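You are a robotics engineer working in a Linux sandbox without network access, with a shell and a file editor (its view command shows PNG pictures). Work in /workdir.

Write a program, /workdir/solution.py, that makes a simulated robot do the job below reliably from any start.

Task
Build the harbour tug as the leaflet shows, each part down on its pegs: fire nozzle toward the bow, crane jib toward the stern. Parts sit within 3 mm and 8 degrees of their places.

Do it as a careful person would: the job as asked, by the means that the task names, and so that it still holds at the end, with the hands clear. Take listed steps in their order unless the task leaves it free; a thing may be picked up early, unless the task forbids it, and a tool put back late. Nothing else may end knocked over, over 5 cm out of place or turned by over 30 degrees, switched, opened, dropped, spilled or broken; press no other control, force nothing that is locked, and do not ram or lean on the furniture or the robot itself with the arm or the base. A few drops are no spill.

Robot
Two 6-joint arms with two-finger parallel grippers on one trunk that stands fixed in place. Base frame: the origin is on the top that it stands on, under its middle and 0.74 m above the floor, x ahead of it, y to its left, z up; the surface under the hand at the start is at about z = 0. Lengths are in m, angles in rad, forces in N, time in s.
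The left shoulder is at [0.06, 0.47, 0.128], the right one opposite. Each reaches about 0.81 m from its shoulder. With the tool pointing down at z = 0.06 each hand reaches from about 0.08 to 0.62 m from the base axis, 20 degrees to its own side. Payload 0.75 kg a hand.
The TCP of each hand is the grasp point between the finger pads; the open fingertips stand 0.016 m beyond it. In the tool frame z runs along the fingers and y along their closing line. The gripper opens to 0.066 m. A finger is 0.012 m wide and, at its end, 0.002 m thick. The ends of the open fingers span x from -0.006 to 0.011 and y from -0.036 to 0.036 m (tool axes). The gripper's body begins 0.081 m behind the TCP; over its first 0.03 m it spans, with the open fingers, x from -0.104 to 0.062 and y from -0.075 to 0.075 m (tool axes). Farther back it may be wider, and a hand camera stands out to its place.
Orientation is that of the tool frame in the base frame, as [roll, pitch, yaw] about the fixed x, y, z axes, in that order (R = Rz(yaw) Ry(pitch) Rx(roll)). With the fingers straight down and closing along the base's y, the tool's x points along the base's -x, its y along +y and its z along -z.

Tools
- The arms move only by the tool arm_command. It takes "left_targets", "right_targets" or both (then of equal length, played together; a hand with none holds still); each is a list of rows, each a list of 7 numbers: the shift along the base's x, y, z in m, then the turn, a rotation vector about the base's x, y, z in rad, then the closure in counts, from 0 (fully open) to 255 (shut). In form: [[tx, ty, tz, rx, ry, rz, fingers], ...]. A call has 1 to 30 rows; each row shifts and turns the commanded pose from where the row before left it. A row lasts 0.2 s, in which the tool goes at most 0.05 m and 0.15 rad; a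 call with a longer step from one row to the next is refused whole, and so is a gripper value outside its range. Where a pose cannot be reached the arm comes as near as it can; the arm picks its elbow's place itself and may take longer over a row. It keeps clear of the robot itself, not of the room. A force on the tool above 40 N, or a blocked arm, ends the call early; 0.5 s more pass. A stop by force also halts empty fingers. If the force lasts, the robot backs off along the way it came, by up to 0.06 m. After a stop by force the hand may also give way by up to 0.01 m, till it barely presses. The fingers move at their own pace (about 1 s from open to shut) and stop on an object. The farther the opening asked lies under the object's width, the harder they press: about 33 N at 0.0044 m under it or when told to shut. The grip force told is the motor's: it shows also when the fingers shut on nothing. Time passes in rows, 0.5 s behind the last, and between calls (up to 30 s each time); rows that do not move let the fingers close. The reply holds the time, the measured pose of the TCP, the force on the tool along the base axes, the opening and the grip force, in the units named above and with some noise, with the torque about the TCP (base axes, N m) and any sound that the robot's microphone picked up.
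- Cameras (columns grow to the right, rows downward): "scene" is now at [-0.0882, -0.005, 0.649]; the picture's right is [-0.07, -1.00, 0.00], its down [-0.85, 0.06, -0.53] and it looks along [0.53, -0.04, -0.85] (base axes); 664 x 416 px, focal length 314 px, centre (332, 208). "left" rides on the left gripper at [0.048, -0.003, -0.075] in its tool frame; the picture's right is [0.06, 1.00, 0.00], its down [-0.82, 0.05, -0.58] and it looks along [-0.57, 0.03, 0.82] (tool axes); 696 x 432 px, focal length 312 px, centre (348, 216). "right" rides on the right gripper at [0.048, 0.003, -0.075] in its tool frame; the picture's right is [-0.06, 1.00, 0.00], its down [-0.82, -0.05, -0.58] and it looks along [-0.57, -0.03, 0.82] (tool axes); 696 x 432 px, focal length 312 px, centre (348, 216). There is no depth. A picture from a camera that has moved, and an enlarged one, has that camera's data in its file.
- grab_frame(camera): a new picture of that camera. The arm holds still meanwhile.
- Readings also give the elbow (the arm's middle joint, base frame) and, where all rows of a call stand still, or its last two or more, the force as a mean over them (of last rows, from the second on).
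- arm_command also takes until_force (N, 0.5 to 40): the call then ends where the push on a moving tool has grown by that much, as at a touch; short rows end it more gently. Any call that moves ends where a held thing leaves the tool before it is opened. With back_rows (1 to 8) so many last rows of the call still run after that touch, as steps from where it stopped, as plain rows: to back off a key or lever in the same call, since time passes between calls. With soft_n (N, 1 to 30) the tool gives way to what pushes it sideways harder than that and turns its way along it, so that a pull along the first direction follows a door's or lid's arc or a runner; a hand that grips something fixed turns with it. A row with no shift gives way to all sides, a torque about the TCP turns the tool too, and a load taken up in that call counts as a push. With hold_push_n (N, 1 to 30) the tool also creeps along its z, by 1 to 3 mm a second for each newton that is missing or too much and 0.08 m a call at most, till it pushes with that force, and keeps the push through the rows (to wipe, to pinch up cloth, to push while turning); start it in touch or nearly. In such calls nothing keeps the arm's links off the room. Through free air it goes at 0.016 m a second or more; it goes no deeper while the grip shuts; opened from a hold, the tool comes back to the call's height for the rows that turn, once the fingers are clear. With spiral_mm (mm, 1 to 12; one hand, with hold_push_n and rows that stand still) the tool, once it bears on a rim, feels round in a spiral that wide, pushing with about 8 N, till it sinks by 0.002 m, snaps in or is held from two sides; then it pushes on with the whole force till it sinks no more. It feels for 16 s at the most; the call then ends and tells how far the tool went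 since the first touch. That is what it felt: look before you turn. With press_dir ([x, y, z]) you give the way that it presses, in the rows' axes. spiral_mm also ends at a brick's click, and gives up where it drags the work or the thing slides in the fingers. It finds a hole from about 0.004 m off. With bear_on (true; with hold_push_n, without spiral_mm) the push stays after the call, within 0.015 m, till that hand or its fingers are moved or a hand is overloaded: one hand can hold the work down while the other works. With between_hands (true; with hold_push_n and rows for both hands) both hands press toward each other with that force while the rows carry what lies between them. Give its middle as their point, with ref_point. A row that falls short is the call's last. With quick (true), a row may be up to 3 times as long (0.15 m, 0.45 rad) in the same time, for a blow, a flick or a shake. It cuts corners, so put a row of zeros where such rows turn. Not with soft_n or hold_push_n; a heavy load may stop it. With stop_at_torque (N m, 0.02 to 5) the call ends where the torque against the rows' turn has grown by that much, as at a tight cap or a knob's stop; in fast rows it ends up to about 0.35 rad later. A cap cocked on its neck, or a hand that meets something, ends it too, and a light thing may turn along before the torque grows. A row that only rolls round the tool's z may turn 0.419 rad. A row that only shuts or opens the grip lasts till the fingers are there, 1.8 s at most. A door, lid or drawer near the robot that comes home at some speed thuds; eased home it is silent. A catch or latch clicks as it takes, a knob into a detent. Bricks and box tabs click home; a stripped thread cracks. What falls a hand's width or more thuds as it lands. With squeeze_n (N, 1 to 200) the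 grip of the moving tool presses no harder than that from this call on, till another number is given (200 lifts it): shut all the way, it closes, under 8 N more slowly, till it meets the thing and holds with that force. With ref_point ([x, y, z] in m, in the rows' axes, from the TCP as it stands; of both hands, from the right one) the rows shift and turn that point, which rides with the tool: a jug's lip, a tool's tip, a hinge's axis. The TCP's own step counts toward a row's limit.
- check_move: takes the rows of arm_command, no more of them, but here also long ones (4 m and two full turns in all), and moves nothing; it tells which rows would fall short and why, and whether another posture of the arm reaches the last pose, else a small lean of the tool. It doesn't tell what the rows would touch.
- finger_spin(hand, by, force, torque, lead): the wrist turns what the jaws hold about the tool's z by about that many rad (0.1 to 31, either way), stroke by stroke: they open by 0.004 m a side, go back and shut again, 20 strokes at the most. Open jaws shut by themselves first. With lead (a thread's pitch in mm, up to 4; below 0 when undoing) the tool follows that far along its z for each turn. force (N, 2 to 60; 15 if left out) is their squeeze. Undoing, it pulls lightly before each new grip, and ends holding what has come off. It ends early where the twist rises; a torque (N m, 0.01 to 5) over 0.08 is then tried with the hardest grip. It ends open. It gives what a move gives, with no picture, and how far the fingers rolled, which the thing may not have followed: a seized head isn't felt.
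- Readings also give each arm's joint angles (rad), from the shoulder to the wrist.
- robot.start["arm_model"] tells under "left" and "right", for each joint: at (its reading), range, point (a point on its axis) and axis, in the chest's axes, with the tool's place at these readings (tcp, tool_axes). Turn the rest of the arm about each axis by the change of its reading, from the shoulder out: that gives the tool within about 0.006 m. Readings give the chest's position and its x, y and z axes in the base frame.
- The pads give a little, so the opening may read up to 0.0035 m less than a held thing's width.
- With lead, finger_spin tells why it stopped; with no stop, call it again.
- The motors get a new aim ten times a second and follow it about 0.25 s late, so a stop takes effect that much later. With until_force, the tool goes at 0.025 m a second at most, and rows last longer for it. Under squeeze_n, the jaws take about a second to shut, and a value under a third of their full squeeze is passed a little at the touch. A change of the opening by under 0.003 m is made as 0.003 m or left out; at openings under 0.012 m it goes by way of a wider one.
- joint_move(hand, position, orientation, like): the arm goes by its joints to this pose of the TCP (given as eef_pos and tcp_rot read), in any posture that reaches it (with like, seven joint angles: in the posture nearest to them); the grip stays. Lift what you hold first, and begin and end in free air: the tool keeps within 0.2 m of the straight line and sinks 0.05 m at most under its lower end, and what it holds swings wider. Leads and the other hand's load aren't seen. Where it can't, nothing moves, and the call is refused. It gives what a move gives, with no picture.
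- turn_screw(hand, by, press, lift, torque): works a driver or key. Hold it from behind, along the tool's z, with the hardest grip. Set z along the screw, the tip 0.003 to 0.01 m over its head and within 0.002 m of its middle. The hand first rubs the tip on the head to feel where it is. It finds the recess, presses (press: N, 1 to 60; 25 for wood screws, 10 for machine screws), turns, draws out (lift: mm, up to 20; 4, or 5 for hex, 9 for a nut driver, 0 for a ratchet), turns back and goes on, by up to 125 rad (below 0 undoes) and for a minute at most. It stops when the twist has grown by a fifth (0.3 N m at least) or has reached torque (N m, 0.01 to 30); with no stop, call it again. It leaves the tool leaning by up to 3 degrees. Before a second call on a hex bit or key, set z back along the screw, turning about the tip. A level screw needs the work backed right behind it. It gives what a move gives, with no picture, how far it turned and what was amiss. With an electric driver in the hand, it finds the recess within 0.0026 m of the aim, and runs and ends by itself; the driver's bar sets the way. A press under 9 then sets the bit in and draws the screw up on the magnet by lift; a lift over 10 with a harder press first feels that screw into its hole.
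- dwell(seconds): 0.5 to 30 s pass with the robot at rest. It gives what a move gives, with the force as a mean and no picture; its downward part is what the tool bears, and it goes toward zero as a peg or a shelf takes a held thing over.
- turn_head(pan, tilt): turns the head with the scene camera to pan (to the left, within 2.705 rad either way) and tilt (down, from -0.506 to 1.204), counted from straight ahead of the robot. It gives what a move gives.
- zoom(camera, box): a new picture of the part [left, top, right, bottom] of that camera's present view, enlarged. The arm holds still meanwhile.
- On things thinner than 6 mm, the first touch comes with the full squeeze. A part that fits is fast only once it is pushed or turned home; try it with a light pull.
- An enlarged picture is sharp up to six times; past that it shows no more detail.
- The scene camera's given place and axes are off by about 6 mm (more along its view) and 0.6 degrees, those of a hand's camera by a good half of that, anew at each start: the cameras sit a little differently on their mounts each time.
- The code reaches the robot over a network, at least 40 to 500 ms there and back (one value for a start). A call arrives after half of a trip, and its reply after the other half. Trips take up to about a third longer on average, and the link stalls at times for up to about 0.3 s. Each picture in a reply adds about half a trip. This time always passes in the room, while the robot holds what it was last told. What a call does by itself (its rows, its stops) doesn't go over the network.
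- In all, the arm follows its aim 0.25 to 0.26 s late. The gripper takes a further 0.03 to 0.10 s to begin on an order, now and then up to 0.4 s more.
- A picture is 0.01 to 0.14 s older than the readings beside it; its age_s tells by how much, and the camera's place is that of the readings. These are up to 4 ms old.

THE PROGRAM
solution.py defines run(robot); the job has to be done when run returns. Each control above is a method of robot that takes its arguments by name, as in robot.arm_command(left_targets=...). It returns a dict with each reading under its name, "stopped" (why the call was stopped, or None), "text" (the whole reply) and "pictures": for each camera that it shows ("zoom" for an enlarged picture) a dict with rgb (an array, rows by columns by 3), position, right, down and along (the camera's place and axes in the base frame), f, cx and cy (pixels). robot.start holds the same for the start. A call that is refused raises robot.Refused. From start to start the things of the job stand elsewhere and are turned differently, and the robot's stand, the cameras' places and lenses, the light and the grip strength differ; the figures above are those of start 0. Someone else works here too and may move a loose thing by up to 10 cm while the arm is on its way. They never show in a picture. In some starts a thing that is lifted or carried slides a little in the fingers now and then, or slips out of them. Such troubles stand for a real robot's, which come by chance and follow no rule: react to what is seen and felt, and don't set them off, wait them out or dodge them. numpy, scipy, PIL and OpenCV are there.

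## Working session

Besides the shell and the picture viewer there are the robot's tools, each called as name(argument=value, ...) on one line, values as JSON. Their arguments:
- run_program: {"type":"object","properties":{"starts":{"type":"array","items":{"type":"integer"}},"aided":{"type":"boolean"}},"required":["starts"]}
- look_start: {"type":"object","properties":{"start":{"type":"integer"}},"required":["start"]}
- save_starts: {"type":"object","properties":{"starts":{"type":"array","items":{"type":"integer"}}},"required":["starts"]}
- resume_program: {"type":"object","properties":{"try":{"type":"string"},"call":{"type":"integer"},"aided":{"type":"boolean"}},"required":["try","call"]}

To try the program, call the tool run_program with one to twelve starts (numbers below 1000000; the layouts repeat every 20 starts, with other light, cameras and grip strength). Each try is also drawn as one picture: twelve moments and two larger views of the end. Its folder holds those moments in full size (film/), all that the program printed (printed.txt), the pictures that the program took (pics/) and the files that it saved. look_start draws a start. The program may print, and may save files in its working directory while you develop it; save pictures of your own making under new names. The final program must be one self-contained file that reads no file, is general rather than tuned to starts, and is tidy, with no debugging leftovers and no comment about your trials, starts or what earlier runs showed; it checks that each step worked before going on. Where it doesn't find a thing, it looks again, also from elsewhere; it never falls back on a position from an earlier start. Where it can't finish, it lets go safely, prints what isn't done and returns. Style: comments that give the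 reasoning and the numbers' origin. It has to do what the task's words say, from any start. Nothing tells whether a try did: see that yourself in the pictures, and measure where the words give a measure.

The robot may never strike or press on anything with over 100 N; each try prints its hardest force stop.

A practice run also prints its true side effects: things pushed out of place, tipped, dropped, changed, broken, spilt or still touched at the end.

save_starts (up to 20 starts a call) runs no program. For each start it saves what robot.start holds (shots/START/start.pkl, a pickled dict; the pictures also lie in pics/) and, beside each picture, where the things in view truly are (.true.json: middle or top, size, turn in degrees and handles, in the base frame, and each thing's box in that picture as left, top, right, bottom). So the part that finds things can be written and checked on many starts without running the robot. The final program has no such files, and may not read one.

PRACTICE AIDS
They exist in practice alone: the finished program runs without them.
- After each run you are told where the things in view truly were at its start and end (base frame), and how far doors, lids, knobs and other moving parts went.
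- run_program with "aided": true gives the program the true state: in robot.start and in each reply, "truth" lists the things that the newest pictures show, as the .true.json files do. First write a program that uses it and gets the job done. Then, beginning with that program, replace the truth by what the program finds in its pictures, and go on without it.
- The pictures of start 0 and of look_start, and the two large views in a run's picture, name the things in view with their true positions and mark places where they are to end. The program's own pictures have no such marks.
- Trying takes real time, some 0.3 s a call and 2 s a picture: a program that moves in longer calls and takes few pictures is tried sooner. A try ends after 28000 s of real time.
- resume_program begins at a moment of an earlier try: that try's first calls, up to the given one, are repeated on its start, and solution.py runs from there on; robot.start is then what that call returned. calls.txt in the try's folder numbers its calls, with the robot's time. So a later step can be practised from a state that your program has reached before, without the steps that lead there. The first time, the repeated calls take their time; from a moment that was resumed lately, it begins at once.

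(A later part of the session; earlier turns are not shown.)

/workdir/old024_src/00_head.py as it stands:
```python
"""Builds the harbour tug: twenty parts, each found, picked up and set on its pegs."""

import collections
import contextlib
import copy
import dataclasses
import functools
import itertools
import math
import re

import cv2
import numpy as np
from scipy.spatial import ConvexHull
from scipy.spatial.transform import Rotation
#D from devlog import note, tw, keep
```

```bash
cd /workdir && cat src/00_head.py src/20_paint.py src/25_kit.py src/35_fit.py
```

```text
"""Builds the harbour tug: twenty parts, each found, picked up and set on its pegs.

A socket finds its peg from about 1.5 mm off, while the arms' readings are off
by millimetres and degrees. So everything is measured by fitting the kit's known
shapes to the edges in pictures:

1. The head finds the hull, and each hand looks at it from several postures,
   which tells how far its joints and its camera read off.
2. The head finds the loose parts; the hands look where it can't see.
3. In the leaflet's order, each part is measured from close by, gripped, and
   measured again in one picture with its pegs. It is pushed home, let go and
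   checked. One that can't be set in as it lies is first stood elsewhere.
4. After any mishap the hands are freed and the step starts again from what is
   then seen; a part that was moved or has fallen is looked for anew.
"""

import collections
import contextlib
import copy
import dataclasses
import functools
import itertools
import math
import re

import cv2
import numpy as np
from scipy.spatial import ConvexHull
from scipy.spatial.transform import Rotation
#D from devlog import note, tw, keep


# --------------------------------------------------------------------------
# The kit, as measured in close-up pictures. Each part's origin is the middle
# of its underside, and its x points to the bow once it is built in.
# --------------------------------------------------------------------------

# The colour of each paint on a face that looks up, where the mat and the
# table together have a brightness of 155.
PAINTS = {
    "yellow": (150, 118, 38), "orange": (208, 102, 42), "red": (165, 42, 38), "blue": (48, 76, 118),
    "brown": (138, 96, 60), "tan": (172, 150, 105), "white": (210, 206, 200), "grey": (128, 130, 131),
    "black": (54, 55, 54), "peg": (163, 163, 165), "roofing": (153, 156, 153), "glass": (35, 55, 65)}
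PAINT_INDEX = {name: k for k, name in enumerate(PAINTS)}

PEG_HEIGHT = 7
DECK_HEIGHT = 66
BOTH = (1, -1)


def foot(paint, length, width, height=10):
    return block(paint, length, width, 0, height, 2, 0.6)


def peg(length, width, x=0, y=0, z=0):
    return block("peg", length, width, 0, PEG_HEIGHT, bevel=1.3, at=(x, y, z))


def hull_ring(inset, z):
    """The deck's border: two superelliptic ends joined by straight sides."""
    a = np.linspace(0, math.pi / 2, 17)
    c, s = np.cos(a).clip(min=0), np.sin(a)
    bow = np.c_[49.2 + (140.8 - inset) * c ** 0.829, (66.1 - inset) * s ** 1.143]
    stern = np.c_[-128.7 - (61.3 - inset) * c ** 0.747, (66.1 - inset) * s ** 0.747]
    port = np.vstack([bow, stern[::-1]])
    ring = np.vstack([port, port[-2:0:-1] * (1, -1)])
    return np.c_[ring, np.full(len(ring), z)]


HULL_PEGS = [peg(12, 18, -158), peg(7, 24, -114), peg(12, 26, -70), peg(11, 9, -60, 48),
             peg(19, 8, -70, -48), peg(16, 16, -10), peg(10, 10, 70), peg(9, 20, 130),
             *[peg(13, 6, -140, 44 * s) for s in BOTH], *[peg(16, 7, 30, 48 * s) for s in BOTH],
             lathe("peg", [(4, 0), (4, 5.7), (2.7, 7)], (168, 0, 0))]
RAIL = ("black", np.array([hull_ring(0, -2), hull_ring(0, 0.4), hull_ring(3.5, 0.4), hull_ring(3.5, 0)]))
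HULL = Shape(HULL_PEGS + [RAIL], solids=len(HULL_PEGS))

PIECES = {
    "bollard": [
        foot("yellow", 22, 13),
        *[lathe("black", [(3.2, 9.5), (3.2, 18.2), (4.2, 18.8), (4.2, 19.1)], (6 * s, 0, 0)) for s in BOTH]],
    "deck hatch": [
        foot("brown", 26, 32, 12),
        *[block("black", 21, 0.6, 11, 12.05, at=(0, y, 0)) for y in (-9, -3, 3, 9)]],
    "towing post": [
        foot("black", 15, 38),
        *[lathe("black", [(4.5, 9.5), (4.5, 27)], (0, 11 * s, 0)) for s in BOTH],
        lathe("black", [(3, -19), (3, 19)], (0, 0, 20), (0, 1, 0))],
    "towing winch": [
        foot("blue", 28, 44),
        *[lathe("blue", [(12, 17), (12, 21)], (0, 0, 18), (0, s, 0)) for s in BOTH],
        lathe("tan", [(8.6, -17), (8.6, 17)], (0, 0, 18), (0, 1, 0))],
    "capstan": [
        lathe("grey", [(7.55, 0), (7.55, 11), (6, 12.1), (4.5, 15), (4.7, 18), (7.05, 19.9), (5, 21.9)], facets=24)],
    "anchor windlass": [
        foot("grey", 18, 36), block("grey", 14, 10, 9.5, 22.5, 2, 0.8),
        *[lathe("black", [(6, 5), (4, 9), (4, 13), (6, 17)], (0, 0, 16), (0, s, 0)) for s in BOTH]],
    "crane post": [
        foot("orange", 20, 16), block("orange", 16, 13, 9.5, 36, 3), peg(10, 7, z=36)],
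    "lifeboat": [
        foot("grey", 30, 16),
        loft("orange", [(32.3, 12, 4, 9.5), (46.3, 19.1, 9.2, 18.1), (32, 10, 4, 23.2)])],
    "life raft": [
        foot("grey", 26, 14),
        lathe("white", [(3.9, -13), (6.55, -11), (6.55, 11), (3.9, 13)], (0, 0, 15.1), (1, 0, 0)),
        *[lathe("red", [(6.65, -1), (6.65, 1)], (6 * s, 0, 15.1), (1, 0, 0)) for s in BOTH]],
    "deckhouse": [
        block("white", 130, 52, 0, 26, 5, 0.6), block("roofing", 120, 44, 25, 26.2),
        peg(22, 12, 10, 0, 26), peg(8, 6, 54, 0, 26), *[peg(10, 6, -50, 15 * s, 26) for s in BOTH],
        block("brown", 11.3, 52.3, 1.5, 22, at=(-44.4, 0, 0)),
        *[lathe("glass", [(3.2, -26.15), (3.2, 26.15)], (x, 0, 16), (0, 1, 0)) for x in (-20, 0, 20, 40)]],
    "crane jib": [
        foot("orange", 28.1, 15.1, 14),
        lathe("orange", [(3.05, 0), (2.1, 40.6)], (-11, 0, 10.5), (-1, 0, 0.29)),
        block("black", 2, 2, 14, 21, at=(-48.3, 0, 0))],
    "wheelhouse": [
        block("white", 42, 40, 0, 25, 3, 0.6), peg(20, 14, z=25),
        *[block("glass", 9.4, 40.3, 11.7, 22, at=(11.5 * k, 0, 0)) for k in (-1, 0, 1)],
        *[block("glass", 42.3, 9.4, 11.7, 22, at=(0, 11.5 * k, 0)) for k in (-1, 0, 1)]],
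    "fire nozzle": [
        foot("red", 15, 14, 12), lathe("red", [(4, 11), (4, 19), (2, 21)]),
        lathe("red", [(2.7, 0), (2.7, 10.8), (1.6, 17.8)], (0, 0, 18), (1, 0, 0.4))],
    "smoke stack": [
        block("yellow", 20, 15, 0, 26, 5), block("black", 20, 15, 26, 35, 5, 1.1),
        *[lathe("grey", [(2.6, 34), (2.6, 40)], (4 * s, 0, 0)) for s in BOTH]],
    "roof": [block("red", 50, 46, 0, 10, 5, 0.6), peg(10, 7, z=10)],
    "mast": [
        foot("white", 18, 18, 11), loft("white", [(13, 13, 2, 10.5), (12, 12, 2, 44)]), peg(6, 9, z=44),
        block("white", 3, 38, 36.3, 39), *[block("yellow", 3, 3, 39, 42, at=(0, 17 * s, 0)) for s in BOTH]],
    "radar": [foot("blue", 14, 16, 11), block("blue", 6, 38, 11.5, 16, 1, 0.5)]}

# The leaflet's steps 2 to 7, part by part: what each stands on, and where on that.
Step = collections.namedtuple("Step", "name support place")
LEAFLET = [Step(*step) for step in (
    ("bollard", "hull", (-140, 44, 0)), ("bollard", "hull", (-140, -44, 0)),
    ("deck hatch", "hull", (-158, 0, 0)), ("towing post", "hull", (-114, 0, 0)),
    ("towing winch", "hull", (-70, 0, 0)),
    ("capstan", "hull", (168, 0, 0)), ("anchor windlass", "hull", (130, 0, 0)),
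    ("crane post", "hull", (-60, 48, 0)), ("lifeboat", "hull", (-70, -48, 0)),
    ("life raft", "hull", (30, 48, 0)), ("life raft", "hull", (30, -48, 0)),
    ("deckhouse", "hull", (30, 0, 0)), ("crane jib", "crane post", (0, 0, 36)),
    ("wheelhouse", "deckhouse", (10, 0, 26)), ("fire nozzle", "deckhouse", (54, 0, 26)),
    ("smoke stack", "deckhouse", (-50, 15, 26)), ("smoke stack", "deckhouse", (-50, -15, 26)),
    ("roof", "wheelhouse", (0, 0, 25)), ("mast", "roof", (0, 0, 10)), ("radar", "mast", (0, 0, 44)))]
STEP_OF = {step.name: step for step in LEAFLET}


def sockets(step):
    """The mouths under a part, which tell one that has fallen over: each is 0.25 mm round a peg."""
    paint, rings = PIECES[step.name][0]
    pegs = [peg[0] - step.place for kind, peg in PIECES.get(step.support, HULL_PEGS) if kind == "peg"]
    return [(paint, np.array([peg + 0.25 * np.sign(peg - peg.mean(0)) * (1, 1, 0) + z * UP for z in (-0.05, 1)]))
            for peg in pegs if np.all((np.abs(peg) < rings[0].max(0))[:, :2])]


SHAPES = {name: Shape(PIECES[name] + sockets(step)) for name, step in STEP_OF.items()}

# How high above its underside the fingertips take a part, and its width
# between them along x and y; None where something sticks out that way. They
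# go low, so that a part can slide a good way before it leaves them.
GRIPS = {
    "bollard": (2, 22, 13), "deck hatch": (2, 26, 32), "towing post": (2, 15, 38), "towing winch": (2, 28, 44),
    "capstan": (2, None, 15), "anchor windlass": (2, 18, 36), "crane post": (14, 16, 13), "lifeboat": (3, None, 19),
    "life raft": (2, 26, 14), "deckhouse": (7, None, 52), "crane jib": (3, None, 15), "wheelhouse": (8, 42, 40),
    "fire nozzle": (2, None, 14), "smoke stack": (8, 20, 15), "roof": (2, 50, 46), "mast": (15, 13, None),
    "radar": (2, 14, None)}

# These have a front and a back; the others look the same after a half turn.
ONE_WAY = {"deckhouse", "crane jib", "fire nozzle"}


def turns(name):
    """The turns about its upright after which a part is the same."""
    count = 12 if name == "capstan" else 1 if name in ONE_WAY else 2
    return [upright(0, 0, 0, 2 * math.pi * k / count) for k in range(count)]


@functools.lru_cache(maxsize=None)
def stances(name):
    """How a part can rest with its middle over the origin: upright first, then fallen over.

    It rests on a face of its convex hull that has its weight above it.
    """
    shape = SHAPES[name]
    planes, weight = ConvexHull(shape.corners).equations, shape.cloud.mean(0)
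    normals, heights = planes[:, :3], -planes @ (*weight, 1)
    downs = [-UP]
    for k in np.argsort(heights):
        alike = np.array([carry(turn, downs) @ normals[k] for turn in turns(name)]).max() > math.cos(18 * DEG)
        if not alike and np.max(normals @ normals[k] * heights[k] - heights) < 0.3:
            downs.append(normals[k])
    found = [pose(turn=Rotation.align_vectors([-UP], [down])[0].as_matrix()) for down in downs]
    return [pose(-np.append(carry(T, shape.middle)[:2], carry(T, shape.corners)[:, 2].min())) @ T for T in found]


@functools.lru_cache(maxsize=None)
def attitudes(name):
    """All ways to turn a part about its middle, 15 degrees apart: its axis runs over a Fibonacci sphere."""
    angles = [(k * 137.5 * DEG, math.acos(1 - (k + 0.5) / 90), spin * DEG)
              for k in range(180) for spin in range(0, 360 // len(turns(name)), 15)]
    return [pose(turn=R) @ pose(-SHAPES[name].middle) for R in Rotation.from_euler("ZYZ", angles).as_matrix()]


# The leaflets are A3 cards that lean back; the origin is the middle of the foot.
CARD_WIDTH, CARD_HEIGHT, CARD_LEAN = 420, 297, 30 * DEG


def on_card(across, upward):
    return np.stack(np.broadcast_arrays(upward * math.sin(CARD_LEAN), across, upward * math.cos(CARD_LEAN)), -1)


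def card_border(inset):
    share = np.linspace(0.03, 0.97, 14)
    return np.vstack([*(on_card((share - 0.5) * CARD_WIDTH, up) for up in (inset, CARD_HEIGHT - inset)),
                      *(on_card(s * (CARD_WIDTH / 2 - inset), share * CARD_HEIGHT) for s in BOTH)])


CARD = Shape([("white", np.array([
    [on_card(s * CARD_WIDTH / 2, up) + (back, 0, 0) for s, back in ((1, deep), (1, 0), (-1, 0), (-1, deep))]
    for up, deep in ((0, 150), (CARD_HEIGHT, 1))]))])

# What stands in the way of hands and eyes: the hull on its stand, and the
# robot's own post and arm bases.
HULL_BODY = Shape([("black", np.array([hull_ring(0, z)[::2] for z in (-DECK_HEIGHT, 0)])),
                   block("brown", 324, 104, -DECK_HEIGHT, 14 - DECK_HEIGHT)])
ROBOT_BODY = Shape([
    lathe("black", [(52, 0), (52, 50), (42, 130)]), lathe("black", [(20, 0), (20, 430)], (0, 0, 100), (-0.25, 0, 1)),
    *[piece for s in BOTH for piece in (
        lathe("black", [(110, 0), (110, 8)], (60, 470 * s, 0), facets=8),
        lathe("black", [(68, 0), (68, 80), (40, 150)], (60, 470 * s, 0)),
        block("black", 140, 108, 0, 60, at=(-80, 470 * s, 0)))]])

# The corners of the part of the table on which the kit is looked for.
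TABLE = ((-70, -880), (640, 640))

TIP_REACH = 16    # from the TCP to the fingertips
TIP_X = 4         # the tips' middle lies this far to the camera's side
PADS = pose((TIP_X, 0, TIP_REACH - 4))    # the middle of the pads that grip


# Sections through a finger: its span in the tool's x, its inner and outer
# faces beyond half the opening, and the distance from the tip.
FINGER = [(-22, 24, 7, 28, 92), (-27, 29, 7, 28, 72), (-17.7, 17.9, 4.5, 22.5, 46), (-1, 9, -0.13, 1.42, 0)]


def finger_pieces(gap, sections):
    return [("black", np.array([
        [[x, s * (gap / 2 + y), TIP_REACH - back] for x, y in ((x1, y1), (x0, y1), (x0, y0), (x1, y0))[::s]]
        for x0, x1, y0, y1, back in sections])) for s in BOTH]


def fingertips(gap):
    """The last 46 mm of both fingers, which are true enough to be fitted."""
    shape = Shape(finger_pieces(gap, FINGER[2:]))
    # The real fingers go on where this model is cut off: no edge shows there.
    cut = shape.ends[:, :, 2].max(1) < TIP_REACH - 45
    shape.sharp &= ~cut
    shape.convex &= ~cut
    return shape


@functools.lru_cache(maxsize=None)
def hand(gap):
    """The fingers, their rail, the camera, the box opposite it and the wrist."""
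    return Shape(finger_pieces(gap, FINGER) + [
        block("black", 54, 154, -105, -74, at=(5, 0, 0)), block("black", 38, 24, -97, -72, at=(44, 0, 0)),
        block("black", 98, 60, -145, -95, at=(-71, 0, 0)), block("black", 74, 64, -215, -100, at=(-5, 0, 0))])


@functools.lru_cache(maxsize=None)
def hand_cloud(gap):
    """Points all over the hand, closest together on the fingertips."""
    return np.vstack([fingertips(gap).cloud, hand(gap).cloud[::2]])


def edge_maps(picture, shrink):
    """For each of 12 directions, how clearly an edge crosses it at each pixel."""
    image = cv2.resize(picture.blurred(0.7 / shrink), None, fx=shrink, fy=shrink, interpolation=cv2.INTER_AREA)
    gx, gy = (cv2.Sobel(image, cv2.CV_32F, *d) / 8 for d in ((1, 0), (0, 1)))
    level = (image.mean(2) + 40) ** 2
    xx, xy, yy = ((a * b).sum(2) / level for a, b in ((gx, gx), (gx, gy), (gy, gy)))
    rise = [np.sqrt((xx * c * c + 2 * xy * c * s + yy * s * s).clip(min=0))
            for c, s in ((math.cos(a), math.sin(a)) for a in np.arange(12) * math.pi / 12)]
    steps = [3 * (rise[k] - rise[k - 6]).clip(min=0) for k in range(12)]
    return [g * g / (g * g + 0.2 ** 2) for g in steps]


def slide(shape, picture, poses, reach, grain, covers=()):
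    """Slides the outline at each pose over the picture, up to a reach (mm).

    The grain (mm) is the step of that search. Gives (score, pose, its number), best first.
    """
    outlines = [Edges(shape, T, picture, max(1.0, shape.radius / 40, 1.2 * grain), covers) for T in poses]
    shown = [number for number, edges in enumerate(outlines) if len(edges.points) >= 10]
    if not shown:
        return [(0.0, poses[0], 0)]
    scale = np.median(outlines[shown[0]].scale)
    shrink = min(1.0, 1 / scale / grain)
    half = int(reach * shrink * scale) + 1
    maps = [np.pad(m, half + 1) for m in edge_maps(picture, shrink)]
    found = []
    for number in shown:
        T, edges = poses[number], outlines[number]
        cells = np.round((edges.pixels + 0.5) * shrink + 0.5).astype(int)
        ways = np.round(np.arctan2(*edges.out.T[::-1]) * 12 / math.pi).astype(int) % 12
        score = sum(maps[k][v:v + 2 * half + 1, u:u + 2 * half + 1]
                    for (u, v), k in zip(cells, ways)) / (len(cells) + 20)
        shift = (np.array(np.unravel_index(score.argmax(), score.shape))[::-1] - half) / shrink
        was = picture.project(carry(T, edges.points.mean(0)))
        swing = np.cross(unit(picture.ray(was)), unit(picture.ray(was + shift)))
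        found.append((float(score.max()), pose(turn=rotation(swing)) @ T, number))
    return sorted(found, key=lambda item: -item[0])


class Fit:
    """A shape's pose in a camera's frame, refined on the edges in its pictures.

    `guess` and `doubt` (a covariance in the shape's frame) are what is known
    beforehand. The search begins at `start`, taken to be good to `rough` mm.
    `quality` is the share of the outline that has an edge under it.
    """

    FINEST = 0.12   # mm; the models are about that true
    RUN = 5.0       # mm of edge that count as one measurement

    def __init__(self, shape, pictures, guess, doubt, covers=(), start=None, rough=1.0):
        self.shape, self.pictures, self.covers = shape, pictures, covers
        self.T = guess if start is None else start
        step = min(1.0, max(0.5, shape.radius / 50))
        trust = np.linalg.inv(doubt)
        rounds = max(2, math.ceil(math.log(rough / self.FINEST) / math.log(1.8)) + 1)
        for sigma in np.geomspace(rough, self.FINEST, rounds):
            views = []
            for picture in pictures:
                edges = Edges(shape, self.T, picture, step * max(1, sigma), covers)
                if len(edges.points) >= 8:
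                    width = max(sigma * np.median(edges.scale), 0.5)
                    edges.search(3 * width + 1, np.clip(0.4 * width, 0.6, 3))
                    views.append((edges, width))
            for _ in range(4):
                normal = trust.copy()
                pull = -trust @ untwist(inverse(guess) @ self.T)
                weights = [np.zeros(0)]
                for edges, width in views:
                    miss, weight = edges.match(self.T, width)
                    weights.append(weight)
                    slopes = edges.slopes(self.T)
                    # While the search is rough, it must be free to follow the edges.
                    weight = weight * step / self.RUN / width ** 2 * sigma / self.FINEST
                    normal += slopes.T @ (slopes * weight[:, None])
                    pull += slopes.T @ (weight * miss)
                self.T = self.T @ twist(np.linalg.solve(normal, pull))
        weights = np.concatenate(weights)
        self.doubt = np.linalg.inv(normal)
        self.length = len(weights) * step / len(pictures)
        self.quality = weights.sum() / (len(weights) + 10)


def by_quality(fit):
    return fit.quality


def locate(shape, picture, poses, doubt, reach, covers):
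    """The best fit of a part that is within a reach (mm) of one of these poses."""
    tried = slide(shape, picture, poses, reach, 0.45, covers)[:1 + len(poses) // 20]
    return max((Fit(shape, [picture], poses[k], doubt, covers, start) for _, start, k in tried[:8]), key=by_quality)
```

```bash
cd /workdir && cat src/50_room.py src/55_plan.py; cat dev/drive.py dev/droptest.py dev/anyhow.py
```

```text
# --------------------------------------------------------------------------
# The room: what stands where, and the ways of a hand through it.
# --------------------------------------------------------------------------

@dataclasses.dataclass(eq=False)
class Part:
    """A loose part. Its pose is in the true frame, or in the tool's while it is held.

    `quality` is that of its best sighting; with 0 it only counts as an obstacle.
    """

    name: str
    pose: np.ndarray
    quality: float = 1

    @property
    def middle(self):
        return carry(self.pose, SHAPES[self.name].middle)

    def meets(self, other):
        """Whether two parts are in the same place, as far as a sighting from afar can tell."""
        return np.linalg.norm((self.middle - other.middle)[:2]) < 12


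class Room:
    """What is known of the things on the table, in the true frame."""

    def __init__(self, gauge, arms):
        self.gauge, self.arms = gauge, arms
        # Until they are seen, the leaflets and the wall count as close by.
        self.cards = [upright(435, y, 0) for y in (-630, -210, 210, 630)]
        self.wall = -585
        self.loose = []
        self.built = {}    # for each step that is done, its part's pose on the hull

    def tug(self):
        """The deck's pegs and rail with all that is built in, as one shape."""
        pieces = HULL_PEGS + [(paint, carry(seat, rings)) for step, seat in self.built.items()
                              for paint, rings in SHAPES[step.name].pieces]
        return Shape(pieces + [RAIL], solids=len(pieces))

    def seat(self, step):
        """Where on the hull a step's part belongs."""
        return self.built.get(STEP_OF.get(step.support), np.eye(4)) @ pose(step.place)

    def fixtures(self):
        """All but the loose parts, as (shape, pose, the mm by which it may be off)."""
        hull = self.gauge.hull
        return [(HULL_BODY, hull, 0), (HULL, hull, 0), (ROBOT_BODY, np.eye(4), 3),
                *[(CARD, T, 5) for T in self.cards],
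                *[(SHAPES[step.name], hull @ seat, 0) for step, seat in self.built.items()]]

    def things(self, but=None):
        return self.fixtures() + [(SHAPES[part.name], part.pose, 1.5) for part in self.loose if part is not but]

    def space_round(self, points, radii, but=None):
        """The least distance from these balls to any thing, or 40 if it is more."""
        least = min(40, np.min(points[:, 1] - radii) - self.wall - 8)
        low, high = (points - radii[:, None]).min(0), (points + radii[:, None]).max(0)
        for shape, T, margin in self.things(but):
            middle = carry(T, shape.middle)
            if np.linalg.norm(middle - middle.clip(low, high)) < shape.radius + margin + max(least, 0):
                local = carry(inverse(T), points)
                near = (np.abs(local - shape.middle) - (shape.high - shape.middle)).max(1) - radii < least + margin
                if near.any():
                    space = np.min(shape.distance(local[near]) - radii[near])
                    # A leaflet takes no harm from being brushed: its margin may be used up, but counts for little.
                    least = min(least, max(space - margin, min(space, space / 6) if shape is CARD else -math.inf))
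        return least

    def clearance(self, arm, T, gap, load=None, but=None):
        """How far the arm and its load keep from everything, with the tool at a pose.

        A point of the hand needs more room the farther it lies from the
        fingertips, as the hand's lean is only known to a few degrees.
        """
        cloud = hand_cloud(round(gap))
        points, radii = carry(T, cloud), 0.05 * (TIP_REACH - cloud[:, 2])
        # A part may be seen up to 5 mm too low, and is gripped where it is seen.
        over_table = np.min(points[:, 2] - radii) + 5
        if load:
            points = np.vstack([points, carry(T @ load.pose, SHAPES[load.name].cloud)])
            radii = np.append(radii, np.zeros(len(points) - len(radii)))
        bend, elbow, wrist = arm.bones(T)
        links = np.vstack([bend, np.linspace(elbow, wrist, 10)])
        return min(over_table, self.space_round(points, radii, but),
                   self.space_round(links, np.full(len(links), LINK_RADIUS), but))

    def route(self, arm, goal, gap):
        """Poses that lead up, across and down to the goal, no higher than need be."""
        space = functools.partial(self.clearance, arm, gap=gap, load=arm.load)
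        ends = np.array([arm.tool, goal])
        at_ends = np.array([space(T) for T in ends])
        low, high = sorted(ends[:, 2, 3])
        heights = [low + lift for lift in (30, 70, 120, 180) if low + lift < high - 20]
        heights += [high + lift for lift in (0, 20, 40, 70, 110, 160, 220)]
        # A moving hand strays by up to 10 mm. Where it starts or ends closer to
        # something, it must gain room as it moves sideways. Ways are graded by that.
        berths, slacks, gains = np.array([(20, 2, 0.5), (10, 4, 0.5), (10, 4, 0.1)]).T
        best, best_grade = None, len(berths)
        for height, pull in sorted(itertools.product(heights, (0, 60, 140)), key=sum):
            way = [arm.eased(raised(T, max(0, height - T[2, 3])), pull) for T in ends] + [goal]
            steps = arm.steps(way, 14)
            meets = (np.arange(len(berths)) < best_grade) & all(arm.in_range(q, 0) for q in steps[3:])
            for q in steps[::5] + steps:
                if meets.any():
                    T = arm.true_pose(q)
                    gone = np.linalg.norm((ends - T)[:, :2, 3], axis=1)
                    meets &= space(T) >= np.minimum(berths, np.min(at_ends + np.outer(gains, gone), 1) - slacks)
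            if meets.any():
                best, best_grade = way, meets.argmax()
                #D note('   route', arm.name, 'grade', best_grade, 'height', height, 'pull', pull)
            if best_grade == 0:
                break
        return best

    def go(self, arm, goal, gap=None, then=()):
        """Takes the arm to the goal, unless there is no way there and to the poses after it."""
        for other in self.arms:
            if other is not arm and not arm.parked_at(goal):
                self.park(other)
        way = self.route(arm, goal, max(arm.gap, gap or 0))
        if way is None or arm.refusals(way + list(then), gap or arm.gap):
            #D note('   no way', arm.name, way is not None, tw(goal))
            return False
        # Each leg is a call of its own, as the arm would cut the corners.
        for T in way:
            if T is goal or apart(arm.tool, T, 8, 4):
                arm.move(T, gap=gap)
        return True

    def park(self, arm):
        if not arm.parked_at(arm.tool) and not self.go(arm, arm.rest):
            raise Mishap(f"the {arm.name} arm has no way back to its rest")

    def park_both(self):
        for arm in self.arms:
            self.park(arm)


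# --------------------------------------------------------------------------
# Planning: which hand takes a part, and how. A cost of 1 is that of a hand
# which leans by 30 degrees.
# --------------------------------------------------------------------------

LOOK = pose((0, 0, -58))    # from a grip back to where the hand looks; it clears the mast
HOVER = 32                  # from this high the camera sees the peg past a small part
TO_TAKE, TO_LEAVE = 10, 7   # the fingers open by so much more than a part's width

# `tool` is the tool's pose in the part's frame, `shut` the same once the fingers have squared the part.
Hold = collections.namedtuple("Hold", "tool width cost shut", defaults=[None])
Pick = collections.namedtuple("Pick", "cost arm part turn hold direct")


def by_cost(option):
    return option[0]


def grip_pose(height, yaw, lean, aside=0, skew=0, cant=0):
    """The tool's pose with its fingertips so high on a part, and so far aside of its middle.

    The hand turns (in degrees) about the pads' middle, 4 mm behind the 10 mm wide tips.
    """
    height += 4 * abs(math.cos(lean * DEG)) + 5 * abs(math.sin(lean * DEG))
    pads = upright(0, 0, height, yaw * DEG) @ upright(aside, 0, 0, skew * DEG)
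    return pads @ pose(turn=rotation((cant * DEG, 0, 0)) @ rotation((0, lean * DEG, 0))) @ DOWN @ inverse(PADS)


def lean_of(tool):
    return math.atan2(tool[2, 0], -tool[2, 2])


def overlean(lean):
    """How far a lean goes beyond those at which the hand's camera or its box meet the table."""
    return lean - np.clip(lean, -48 * DEG, 38 * DEG)


def sides(name):
    """The yaws of a hand that closes along a part's axes, each with the part's width that way."""
    return [(90 * quarter, GRIPS[name][2 - quarter % 2]) for quarter in range(4 if name in ONE_WAY else 2)]


@functools.lru_cache(maxsize=None)
def holds(name):
    """The ways to hold a part squarely by two faces."""
    return [Hold(grip_pose(GRIPS[name][0], yaw, lean), width, (lean / 30) ** 2 + width / 100)
            for yaw, width in sides(name) if width for lean in (0, 15, -15, 30, -30, 42, -42)]


@functools.lru_cache(maxsize=None)
def pinches(name):
    """Last resorts: holds askew for a part in a tight place, and from the side or below for a fallen one.

    The fingers turn the part as they shut, or else hold it by two corners.
    """
    shape, low, found = SHAPES[name], GRIPS[name][0], []
    leans, skews = (0, 10, -10, 20, -20, 30, -30, 38, -38, 48), (0, 8, -8, 15, -15, 30, -30, 45, -45)
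    askew = itertools.product((low, low + 3), leans, [0], skews, range(-16, 17, 8))
    by_an_end = itertools.product((low, low + 4), leans, BOTH, skews, [0])
    fallen = itertools.product({0, 2, low + 3}, [*range(48, 181, 6), *range(-48, -180, -6)], [0], [0], [0])
    for (height, lean, end, skew, cant), (yaw, square) in itertools.product([*askew, *by_an_end, *fallen], sides(name)):
        height += ((square or 0) + TO_TAKE) / 2 * abs(math.sin(cant * DEG))
        half = shape.pieces[0][1][0, :, yaw // 90 % 2].max()
        aside = end * min(20, half - 3)
        tool = grip_pose(height, yaw, lean, aside, skew, cant)
        x, y, z = carry(inverse(tool), shape.cloud).T
        # A finger widens by 0.28 mm a side for each mm from its tip.
        abreast = np.abs(x - TIP_X) < 8 + 0.28 * (TIP_REACH - z)
        between, gripped = (y[abreast & (z < TIP_REACH + more)] for more in (2, -3))
        width = 2 * np.abs(between).max(initial=0)
        if width + TO_LEAVE < FULL_GAP and height + 3 < shape.high[2] and len(gripped):
            cost = (2 + abs(lean) / 20 + abs(overlean(lean_of(tool))) / (6 * DEG) + abs(skew) / 15 + abs(cant) / 5
                    + abs(end) + abs(height - low) / 10 + abs(width - (square or 0)) / 5)
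            # A finger squeezes the part out if it comes round its end, or hardly reaches down to its side.
            beyond = abs(end) * max(0, abs(aside) + width / 2 * abs(math.sin(skew * DEG)) + 2 - half)
            cost += beyond / 1.5 + (np.ptp(between) - np.ptp(gripped)) / 4
            found.append(Hold(tool, width, cost, grip_pose(height, yaw, lean, aside)))
    return sorted(found, key=lambda hold: hold.cost)


class Planner:
    def __init__(self, room):
        self.room = room
        self.mishaps = collections.Counter()

    def cost(self, arm, poses, gap, but=None):
        """What it costs to work at the first pose, coming by way of the others."""
        if not all(arm.reaches(T) for T in poses):
            return math.inf
        space = min(self.room.clearance(arm, T, gap, but=but) for T in poses)
        if space <= 0 or not arm.admits(poses[0], gap):
            return math.inf
        return arm.strain(poses[0]) + max(0, 2.5 - space)

    def on_table(self, arm, T, hold, but=None):
        return self.cost(arm, [T, T @ pose((0, 0, -25)), T @ LOOK], hold.width + TO_TAKE, but)

    def seatings(self, arm, step, tool, width, but=None):
        """The turns with which a held part can be set on its pegs, as (cost, turn), best first.

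        The fingertips may come down to the deck: they are tried 2 mm higher.
        """
        seat = self.room.gauge.hull @ self.room.seat(step)
        gap = width + TO_LEAVE - 2
        found = [(self.cost(arm, [raised(seat @ turn @ tool, h) for h in (2, 15, HOVER)], gap, but), turn)
                 for turn in turns(step.name)]
        return sorted((item for item in found if item[0] < math.inf), key=by_cost)

    def finishes(self, step, but=None):
        """The hands and holds with which a step can be done, as (cost, arm, hold), best first."""
        found = [(cost + hold.cost, arm, hold) for arm in self.room.arms for hold in holds(step.name)
                 for cost, _ in self.seatings(arm, step, hold.tool, hold.width, but)[:1]]
        if not found:
            raise Impasse(f"no hand can reach the place of the {step.name}")
        return sorted(found, key=by_cost)

    def choices(self, parts, finishes):
        """The picks for a step, best first. One that isn't direct needs a stopover, which costs about 4."""
        name, relay = parts[0].name, 4 + finishes[0][0]
        ways = [(*finish, True) for finish in finishes]
        ways += [(relay + hold.cost, arm, hold, False)
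                 for hold in holds(name) + pinches(name) for arm in self.room.arms]
        picks = []
        for least, arm, hold, direct in sorted(ways, key=by_cost):
            while picks and picks[0].cost <= least:
                yield picks.pop(0)
            for part, turn in itertools.product(parts, turns(name)):
                cost = least + self.on_table(arm, part.pose @ turn @ hold.tool, hold, part)
                if cost < math.inf:
                    cost += self.mishaps[name, arm.name, hold.width, hold.cost]
                    picks = sorted([*picks, Pick(cost, arm, part, turn, hold, direct)], key=by_cost)
        yield from picks

    def blame(self, pick):
        """Makes a hold that went wrong dearer, so that the next try is another."""
        self.mishaps[pick.part.name, pick.arm.name, pick.hold.width, pick.hold.cost] += 1

    def stopovers(self, arm, finishes):
        """Tool poses that set the held part on the table for one of the finishes, best first.

        It is stood as upright as the hand can lean. If it may then fall back
        on its side, the place is chosen for a better grip on it there.
        """
        name, tool = arm.load.name, inverse(arm.load.pose)
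        shape, tilt = SHAPES[name], overlean(lean_of(tool))
        tipped = [pose(turn=rotation(-angle * tool[:3, 1])) for angle in (tilt, math.copysign(math.pi / 2, tilt))]
        stance, lying = (raised(T, -carry(T, shape.corners)[:, 2].min()) for T in tipped)
        if not stands(stance):
            laid = [hold._replace(tool=lying @ turn @ hold.tool) for hold in pinches(name) for turn in turns(name)]
            finishes = [(hold.cost, other, hold) for hold in laid for other in self.room.arms
                        if abs(hold.tool[2, 1]) < 0.1 and abs(overlean(lean_of(hold.tool))) < DEG] or finishes
        hold, options = Hold(stance @ tool, arm.gap + 1, 0), []
        for spot in grid(range(90, 500, 30), range(-300, 301, 30), 0):
            if self.room.space_round(spot[None] + (0, 0, 8), np.zeros(1)) > 28:
                for place in (upright(*spot, yaw) for yaw in np.arange(12) * math.pi / 6):
                    strain = arm.strain(place @ hold.tool)
                    if strain < math.inf:
                        cost, other, after = min(((more + other.strain(place @ after.tool), other, after)
                                                  for more, other, after in finishes[:8]), key=by_cost)
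                        options.append((strain + cost, place, other, after))
        # Tight places are kept for last, and so are those that need another stopover.
        kept = []
        for _, place, other, after in sorted(options, key=by_cost):
            if len(kept) < 60 and self.room.space_round(carry(place, shape.cloud), np.zeros(len(shape.cloud))) > 20:
                T, later = place @ hold.tool, place @ after.tool
                cost = self.on_table(arm, T, hold)
                if cost < math.inf:
                    cost += min(10, self.on_table(other, later, after))
                    if cost < arm.strain(T) + min(9, other.strain(later)) + 0.1:
                        yield T
                    else:
                        kept.append((cost, T))
        yield from (T for _, T in sorted(kept, key=by_cost))


"""development entry: logs every call and note"""
import sys,time,traceback,pickle; sys.path[:0]=['/workdir','/workdir/dev']
import devlog
from base import Rec
import importlib.util, shutil, os
def load():
    shutil.copy('/workdir/tug.py','tug_used.txt')
    import tug; return tug
def run(robot0,what=None):
    import cv2,resource; cv2.setNumThreads(1)
    tug=load(); robot=Rec(robot0); devlog.S.robot=robot; devlog.S.f=open('notes.txt','w'); devlog.S.kept=[]; t=time.time()
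    try: (what or tug.run)(robot)
    except Exception: devlog.note(traceback.format_exc()); print(traceback.format_exc()[-600:])
    finally: robot.save(); pickle.dump(devlog.S.kept,open('kept.pkl','wb')); devlog.note('real',time.time()-t,'cpu',time.process_time(),'MB',resource.getrusage(0).ru_maxrss/1e3); print('calls',robot.n,'real %.0f'%(time.time()-t))
"""development only: drops some parts on purpose, to practise picking up fallen ones"""
import sys,os,re; sys.path[:0]=['/workdir','/workdir/dev']
import drive, devlog
def what(robot):
    import tug, numpy as np
    b=tug.Builder(robot); rng=np.random.default_rng(int(abs(robot.start['left_eef_pos'][1])*1e5))
    drops={tug.LEAFLET[k] for k in rng.choice([0,1,2,3,5,6,7,7,8,9,10,14,15,16,16,18,18,19],5)}
    devlog.note('DROPS',[s.name for s in drops],os.getcwd())
    build_in=b.build_in
    def bi(arm,step):
        if step in drops and np.hypot(*arm.tool[:2,3])>200:
            drops.discard(step)
            for lean in rng.permutation([-35,35]):
                T=tug.raised(arm.tool,15)@tug.twist((0,0,0,0,lean*tug.DEG,0))
                if arm.reaches(T) and b.room.clearance(arm,T,arm.gap+15,arm.load)>12 and not arm.refusals([T],arm.gap+15):
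                    arm.move(T,pace=10); break
            devlog.note('TEST DROP',step.name,devlog.tw(arm.tool@arm.load.pose))
            arm.grip(min(65,arm.gap+18)); raise tug.Mishap('test drop of the '+step.name)
        build_in(arm,step)
    b.build_in=bi
    persist=b.persist
    def p(action,*a):
        ok=persist(action,*a)
        if not ok and action==b.do: print('GIVEN UP',a[0].name); drops.clear(); return a[0].name not in ('crane post','deckhouse','wheelhouse','roof','mast') and (b.room.built.__setitem__(a[0],tug.pose((0,0,-60))) or True)
        return ok
    b.persist=p
    b.build()
    print('left',[s.name for s in tug.LEAFLET if s not in b.room.built])
def run(robot): drive.run(robot,what)
"""the free search on head pictures in which the topmost built part is taken as lost"""
import sys,pickle,time,re; sys.path[:0]=['/workdir','/workdir/dev']
import replay, devlog, tug
from tug import *
from PIL import Image
import os; SEED=int(os.environ.get('SEED',0)); rng=np.random.default_rng(SEED)
def cases(run):
    r=replay.Replay(run,notes=False); K=pickle.load(open(r.dir+'/kept.pkl','rb')); room=[k for k in K if k['kind']=='room'][0]
    checks=[int(l.split()[0]) for l in open(r.dir+'/notes.txt') if ' CHECK ' in l]
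    if '142' in run: checks.append(561)
    last=None
    for i,e in enumerate(r.L):
        if e.get('name')=='grab_frame' and e['kw']['camera']=='scene' and i+1<len(r.L) and r.L[i+1]['name']=='zoom':
            k=sum(c<i for c in checks); names=[s.name for s in LEAFLET[:k] if s.name in ('deckhouse','wheelhouse','roof')]
            if not names or (k,round(e['res']['pictures']['scene']['along'][1],1))==last: continue
            last=(k,round(e['res']['pictures']['scene']['along'][1],1))
            pic=lambda e:Picture(r.pic(e['file'],list(e['res']['pictures'].values())[0]))
            tiles=[]; j=i+1
            while r.L[j]['name']=='zoom': tiles.append(pic(r.L[j])); j+=1
            yield r,room,k,names[-1],pic(e),stitch(pic(e),tiles),i
for run in sys.argv[1:]:
    for r,room,k,name,wide,M,i in cases(run):
        b=Builder(r); b.gauge.place[:]=*room['hull'][:3,3],yaw_of(room['hull']); b.room.cards=room['cards']; head=b.look.head; head.wide=wide
        for st in LEAFLET[:k]: b.room.built[st]=b.room.seat(st)
        try: b.look.tug(head,[wide])
        except Mishap: print(run,i,'no tug'); continue
        true=b.gauge.hull@b.room.built.pop(STEP_OF[name]); mid=carry(true,SHAPES[name].middle)
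        px=M.project(carry(inverse(head.camera),[mid]))
        if not M.inside(px,60)[0] or M.rgb[int(px[0,1]),int(px[0,0])].max()==0: continue
        S=Survey(M,head.camera,b.look.covers(head,b.room.fixtures()))
        if run=='022_start41': continue
        R=pose(turn=Rotation.random(random_state=i+SEED).as_matrix()); A=[R@T for T in attitudes(name)]; old=tug.attitudes; tug.attitudes=lambda n:A
        t=time.process_time(); s=S.sight_anyhow(name,np.append(mid[:2]+rng.normal(0,40,2),80),130); tug.attitudes=old
        e=min((untwist(inverse(true@turn)@s.pose) for turn in turns(name)),key=lambda e:np.linalg.norm(e[3:]))
        if not s.good: Image.fromarray(S.cut_out(mid,110).rgb).save(f'/tmp/bad_{run}_{i}.png')
        print(run,i,name,'k',k,'q %.2f p %.2f len %.0f'%(s.quality,s.paint,s.length),s.good,'err',e[:3].round(1),(e[3:]/DEG).round(1),'%.0fs'%(time.process_time()-t),flush=True)
```

```bash
cd /workdir && cat src/40_arm.py
```

```text
# --------------------------------------------------------------------------
# The arms.
# --------------------------------------------------------------------------

DOWN = np.diag([-1.0, 1.0, -1.0, 1.0])
UPPER_ARM, FOREARM, HAND = 305.8, 300.0, 199.7    # from robot.start["arm_model"]
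LINK_RADIUS = 42
FULL_GAP = 65.9


class Mishap(Exception):
    """Something didn't go as planned; the step is tried again from what is seen."""


class Impasse(Mishap):
    """A mishap that another try is unlikely to mend."""


class Eye:
    """A camera: `name` is the robot's word for it, `camera` its true pose."""

    def shoot(self):
        self.wide = Picture(self.robot.grab_frame(camera=self.name)["pictures"][self.name])
        return self.wide

    def zoom(self, points, border=1.15):
        """A picture that is enlarged to these points (true frame)."""
        return self.enlarge(self.wide.box_round(carry(inverse(self.camera), points), border))

    def enlarge(self, box):
        return Picture(self.robot.zoom(camera=self.name, box=box)["pictures"]["zoom"])

    def mosaic(self, points, times):
        """One picture, so many times enlarged, of those tiles that show some of the points."""
        pixels = self.shoot().project(carry(inverse(self.camera), points))
        pixels = pixels[self.wide.inside(pixels)]
        tile = self.wide.size // times
        first = np.minimum(pixels.min(0), self.wide.size - tile * (np.ptp(pixels, axis=0) // tile + 1)).clip(min=0) // 1
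        corners = first + tile * np.unique((pixels - first) // tile, axis=0)
        return stitch(self.wide, [self.enlarge([*corner, *corner + tile]) for corner in corners.tolist()])

    def covers(self):
        """What is always in this camera's view, as (shape, pose in its frame)."""
        return []


class Arm(Eye):
    """One arm, moved by poses in the true frame, with its hand camera."""

    # The opening in mm at these closures.
    CLOSURES = (255, 200, 160, 120, 80, 40, 0)
    GAPS = (0, 14, 25, 35.1, 44.9, 56.2, FULL_GAP)

    # Pictures to search are enlarged so many times, and reach so far.
    TIMES, RANGE = 2, 480

    # How far a joint stops short for its friction, as measured in free air,
    # and the least move that is asked of it (rad).
    FRICTION = np.array([1.7, 12.3, 7.2, 1.5, 3.3, 2.0]) * 1e-3
    LEAST = np.array([1, 1, 1, 0.7, 0.7, 4]) * 1e-3

    def __init__(self, robot, side):
        self.robot, self.name = robot, side
        self.sign = 1 if side == "left" else -1
        self.shoulder = np.array([60.0, 470.0 * self.sign, 128.0])
        # At rest, the hand is out of the head's view and the other hand's way.
        self.rest = upright(280, 420 * self.sign, 330) @ DOWN
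        self.take(robot.start)
        self.wide = Picture(robot.start["pictures"][side])
        self.lens = inverse(self.forward(self.joints)) @ self.wide.read
        self.mount, self.knows_mount = self.lens, False
        self.errors = np.zeros(12)
        self.aim = self.forward(self.joints)
        self.closure = 0
        self.free, self.adrift = False, True
        self.load, self.load_quality = None, 0
        self.travel, self.bias = np.zeros(6), np.zeros(6)
        # How far a joint's command leads it at rest, friction apart; it is learned further.
        self.sag = np.array([0.5, -16.8, -11.5, 0, 3, 0]) * 1e-3

    def take(self, reply):
        """Takes this arm's readings from a reply."""
        turn = Rotation.from_euler("xyz", reply[self.name + "_tcp_rot"]).as_matrix()
        self.joints = self.solve(pose(1000 * np.array(reply[self.name + "_eef_pos"]), turn))
        self.posture = list(reply[self.name + "_joint angles"])
        self.gap = 1000 * reply[self.name + "_opening"]
        self.stopped = reply["stopped"] or ("out of reach" if "out of reach" in reply["text"] else None)
        self.text = reply["text"]

    def forward(self, q):
        """The tool's pose at waist, shoulder, elbow, forearm, wrist and roll angles."""
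        upper = rotation((0, 0, q[0])) @ rotation((0, q[1], 0))
        fore = upper @ rotation((0, q[2], 0))
        hand = fore @ rotation((0, 0, q[3])) @ rotation((0, q[4], 0)) @ rotation((0, 0, q[5]))
        return pose(self.shoulder + UPPER_ARM * upper[:, 2] + FOREARM * fore[:, 2] + HAND * hand[:, 2], hand)

    def solve(self, T):
        """The joint angles for a pose, elbow up; a bend of 0 means out of reach."""
        wrist = T[:3, 3] - HAND * T[:3, 2] - self.shoulder
        waist = math.atan2(wrist[1], wrist[0])
        bend = math.acos(np.clip((wrist @ wrist - UPPER_ARM ** 2 - FOREARM ** 2) / (2 * UPPER_ARM * FOREARM), -1, 1))
        lean = (math.atan2(math.hypot(*wrist[:2]), wrist[2])
                - math.atan2(FOREARM * math.sin(bend), UPPER_ARM + FOREARM * math.cos(bend)))
        R = (rotation((0, 0, waist)) @ rotation((0, lean + bend, 0))).T @ T[:3, :3]
        return np.array([waist, lean, bend, math.atan2(R[1, 2], R[0, 2]),
                         math.acos(np.clip(R[2, 2], -1, 1)), math.atan2(R[2, 1], -R[2, 0])])

    def true_pose(self, joints, errors=None):
        """Where the tool truly is: each joint reads off by a constant, and so does the tool."""
        errors = self.errors if errors is None else errors
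        return self.forward(joints + errors[:6]) @ twist(errors[6:])

    def joints_for(self, T):
        return self.solve(T @ inverse(twist(self.errors[6:]))) - self.errors[:6]

    @property
    def tool(self):
        return self.true_pose(self.joints)

    @property
    def camera(self):
        return self.tool @ self.mount

    @staticmethod
    def in_range(q, spare=0.07):
        """Whether the joints keep so many rad from their ends, and the arm from being straight or folded."""
        return (0.2 + 3 * spare < q[2] < 2.96 - 3 * spare and abs(q[0]) < 2.8 - spare and abs(q[3]) < 1.4 - spare
                and 0.23 + spare < q[4] < 2.19 - spare and abs(q[5]) < 3.04 - spare)

    def reaches(self, T):
        return self.in_range(self.joints_for(T))

    def strain(self, T):
        """The cost of working at a pose: a nearly straight or folded arm is less exact."""
        bend = self.joints_for(T)[2]
        return 4 * (bend - np.clip(bend, 1.1, 2.3)) ** 2 if self.reaches(T) else math.inf

    def eased(self, T, pull):
        """The pose drawn up to `pull` mm toward the middle of the arm's reach, and on till it is in reach.

        There the wrist is 340 mm out, which keeps the elbow ahead of the
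        shoulder, or less where that would be over 545 mm from the shoulder.
        """
        wrist = T[:3, 3] - HAND * T[:3, 2] - self.shoulder
        middle = math.sqrt(np.clip(545 ** 2 - wrist[2] ** 2, 200 ** 2, 340 ** 2))
        for most in range(pull, pull + 300, 10):
            drawn = pose(unit(wrist * (1, 1, 0)) * np.clip(middle - math.hypot(*wrist[:2]), -most, most)) @ T
            if self.reaches(drawn):
                break
        return drawn

    def parked_at(self, T):
        return np.linalg.norm(T[:3, 3] - self.rest[:3, 3]) < 40

    def path(self, start, goal, pace):
        """Joint angles along a way that swings round the shoulder, a pace (mm) apart."""
        a, b = (self.forward(q)[:3, 3] - self.shoulder for q in (start, goal))
        swing = wrap(math.atan2(b[1], b[0]) - math.atan2(a[1], a[0]))
        count = max(1, math.ceil(max(np.linalg.norm(b - a) / pace, abs(swing) * 400 / pace,
                                     np.abs(goal - start)[3:].max() / 0.13)))
        steps = []
        for share in np.arange(1, count) / count:
            T = self.forward(start + share * (goal - start))
            radius = (1 - share) * math.hypot(*a[:2]) + share * math.hypot(*b[:2])
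            angle = math.atan2(a[1], a[0]) + share * swing
            height = (1 - share) * a[2] + share * b[2]
            T[:3, 3] = self.shoulder + (radius * math.cos(angle), radius * math.sin(angle), height)
            steps.append(self.solve(T))
        return steps + [goal]

    def leads(self, q):
        """How far each command leads its joint when that goes down, and up.

        The shoulder's friction grows with the reach, as its load does.
        """
        leads = self.sag + np.outer((-1, 1), self.FRICTION)
        leads[:, 1] -= np.array([7.3e-5, 1.4e-5]) * (UPPER_ARM * math.sin(q[1]) + FOREARM * math.sin(q[1] + q[2]) - 420)
        return leads

    def learn_lag(self):
        """Takes up how far the last move in free air left the joints behind their command.

        The sag drifts with the posture. Of what it leaves, three quarters carry over to the next move.
        """
        lag, joints = self.solve(self.aim) - self.joints, np.arange(6)
        way = (self.travel > 0).astype(int)
        miss = np.clip(lag - self.leads(self.joints)[way, joints], -0.02, 0.02)
        self.sag += 0.3 * miss * (np.abs(self.travel) > 0.02)
        low, high = off = lag - self.leads(self.joints)
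        self.bias = np.where(self.travel != 0, 0.75 * off[way, joints], np.clip(self.bias, high, low))
        self.travel = np.zeros(6)

    def steps(self, poses, pace):
        steps = [self.joints]
        for T in poses:
            steps += self.path(steps[-1], self.joints_for(T), pace)
        return steps[1:]

    def move(self, *poses, pace=35, gap=None, touch=False):
        """Moves through the poses; with `touch`, the last may lie beyond a surface."""
        if gap is not None:
            self.closure = self.closure_for(gap)
        self.follow(self.steps(poses, pace), touch)

    def follow(self, steps, touch):
        """Leads the joints through these angles, each by its friction in the way that it goes.

        What the last move was off by holds for some 100 mm of way.
        """
        if self.free:
            self.learn_lag()
        q, lag, aims = self.joints, self.solve(self.aim) - self.joints, []
        for step in steps:
            change = np.where(np.abs(step - q) * len(steps) ** 0.5 > self.LEAST, step - q, 0)
            self.bias *= math.exp(-np.linalg.norm(change[:3]) * 400 / 100)
            self.travel = np.where(self.travel * change >= 0, self.travel + change, change)
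            low, high = self.leads(step) + self.bias
            lag = np.where(change == 0, np.clip(lag, low, high), np.where(change > 0, high, low))
            aims.append(self.forward(step + lag))
            q = step
        self.free = False
        if touch:
            self.travel = np.zeros(6)
        self.send(aims)
        self.free = not touch

    def send(self, aims, rest=2):
        """Sends the rows that lead through these commanded poses, then rests."""
        rows = []
        for T in aims:
            step = self.row(self.aim, T)
            parts = math.ceil(max(np.linalg.norm(step[:3]) / 0.049, np.linalg.norm(step[3:]) / 0.149, 1))
            rows += [(step / parts).tolist() + [self.closure]] * parts
            self.aim = T
        rows += [[0.0] * 6 + [self.closure]] * rest
        for first in range(0, len(rows), 30):
            self.take(self.robot.arm_command(**{self.name + "_targets": rows[first:first + 30]}))
            if self.stopped:
                # The robot has set its command to where the arm stands.
                self.aim, self.adrift, self.travel = self.forward(self.joints), True, np.zeros(6)
                #D note('   STOP', self.text)
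                raise Mishap(f"the {self.name} arm was stopped: {self.stopped}")

    def anchor(self):
        """Sets the commanded pose outright, a little above the hand, where it isn't known."""
        aim = self.eased(raised(self.forward(self.joints), 10), 0)
        self.take(self.robot.joint_move(
            hand=self.name, position=(aim[:3, 3] / 1000).tolist(),
            orientation=Rotation.from_matrix(aim[:3, :3]).as_euler("xyz").tolist(),
            like=self.posture))
        self.aim, self.adrift, self.free = aim, False, False

    def closure_for(self, gap):
        return round(np.interp(gap, self.GAPS, self.CLOSURES))

    def grip(self, gap):
        self.closure = self.closure_for(gap)
        self.send([], rest=3)

    def covers(self, loaded=True):
        view = inverse(self.mount)
        load = [(SHAPES[self.load.name], view @ self.load.pose)] if self.load and loaded else []
        return [(Shape(finger_pieces(self.gap, FINGER)), view)] + load

    def find_fingers(self):
        """Finds where the camera truly sits from the open fingers in its picture."""
        shape, guess = fingertips(self.gap), inverse(self.lens)
        pictures = [self.shoot(), self.zoom(carry(self.tool, shape.corners[shape.corners[:, 2] > 0]), 1.7)]
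        # The camera is off by about 3 mm and 0.3 degrees.
        shift = adjoint(self.lens)
        start = slide(shape, self.wide, [guess], 11, 0.4)[0][1]
        fit = Fit(shape, pictures, guess, shift @ spread(3, 0.3) @ shift.T, start=start, rough=2.0)
        if fit.quality > 0.55:
            self.mount = inverse(fit.T)
        return fit.quality > 0.55

    def refusals(self, poses, gap, alone=False):
        """Asks the robot about a way through these poses, as it keeps clear of itself.

        Gives the rows that would fall short, counted back from the last one.
        With `alone`, the other arm will have left by then.
        """
        steps = self.steps(poses, 35)
        aims = [self.aim] + [self.forward(q) for q in steps[::-math.ceil(len(steps) / 30)][::-1]]
        rows = [self.row(a, b).tolist() + [self.closure_for(gap)] for a, b in zip(aims, aims[1:])]
        answer = self.robot.check_move(**{self.name + "_targets": rows})["text"]
        short = re.search(r"fall short: row ([\d, ]+)", answer)
        if not short or alone and "other arm" in answer:
            return []
        return [len(rows) - int(row) for row in short[1].split(",")]

    def admits(self, T, gap):
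        """Whether the robot lets the hand work at a pose. It objects up to 225 mm from its own body."""
        near = min(np.linalg.norm(T[:2, 3] - self.shoulder[:2]), np.linalg.norm(T[:2, 3])) < 230
        return not near or 0 not in self.refusals([self.eased(raised(T, 130), 60), T], gap, alone=True)

    @staticmethod
    def row(a, b):
        return np.append((b[:3, 3] - a[:3, 3]) / 1000, rotation_vector(b[:3, :3] @ a[:3, :3].T))

    def bones(self, T):
        """The upper arm's bend, the elbow and the wrist at a pose.

        The upper arm runs 300 mm straight, 0.197 rad behind its line to the elbow.
        """
        waist, lean, bend = self.joints_for(T)[:3]
        outward = np.array([math.cos(waist), math.sin(waist), 0])
        back, upper, fore = (math.sin(a) * outward + math.cos(a) * UP for a in (lean - 0.197, lean, lean + bend))
        return self.shoulder + np.array([300 * back, UPPER_ARM * upper, UPPER_ARM * upper + FOREARM * fore])

    def body(self):
        """The links and the hand as they stand, each as (shape, pose)."""
        joints = [self.shoulder, *self.bones(self.tool)]
        links = [lathe("black", [(LINK_RADIUS, 0), (LINK_RADIUS, np.linalg.norm(b - a))], a, b - a, 8)
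                 for a, b in zip(joints, joints[1:])]
        return [(Shape(links), np.eye(4)), (hand(round(self.gap)), self.tool)]
```

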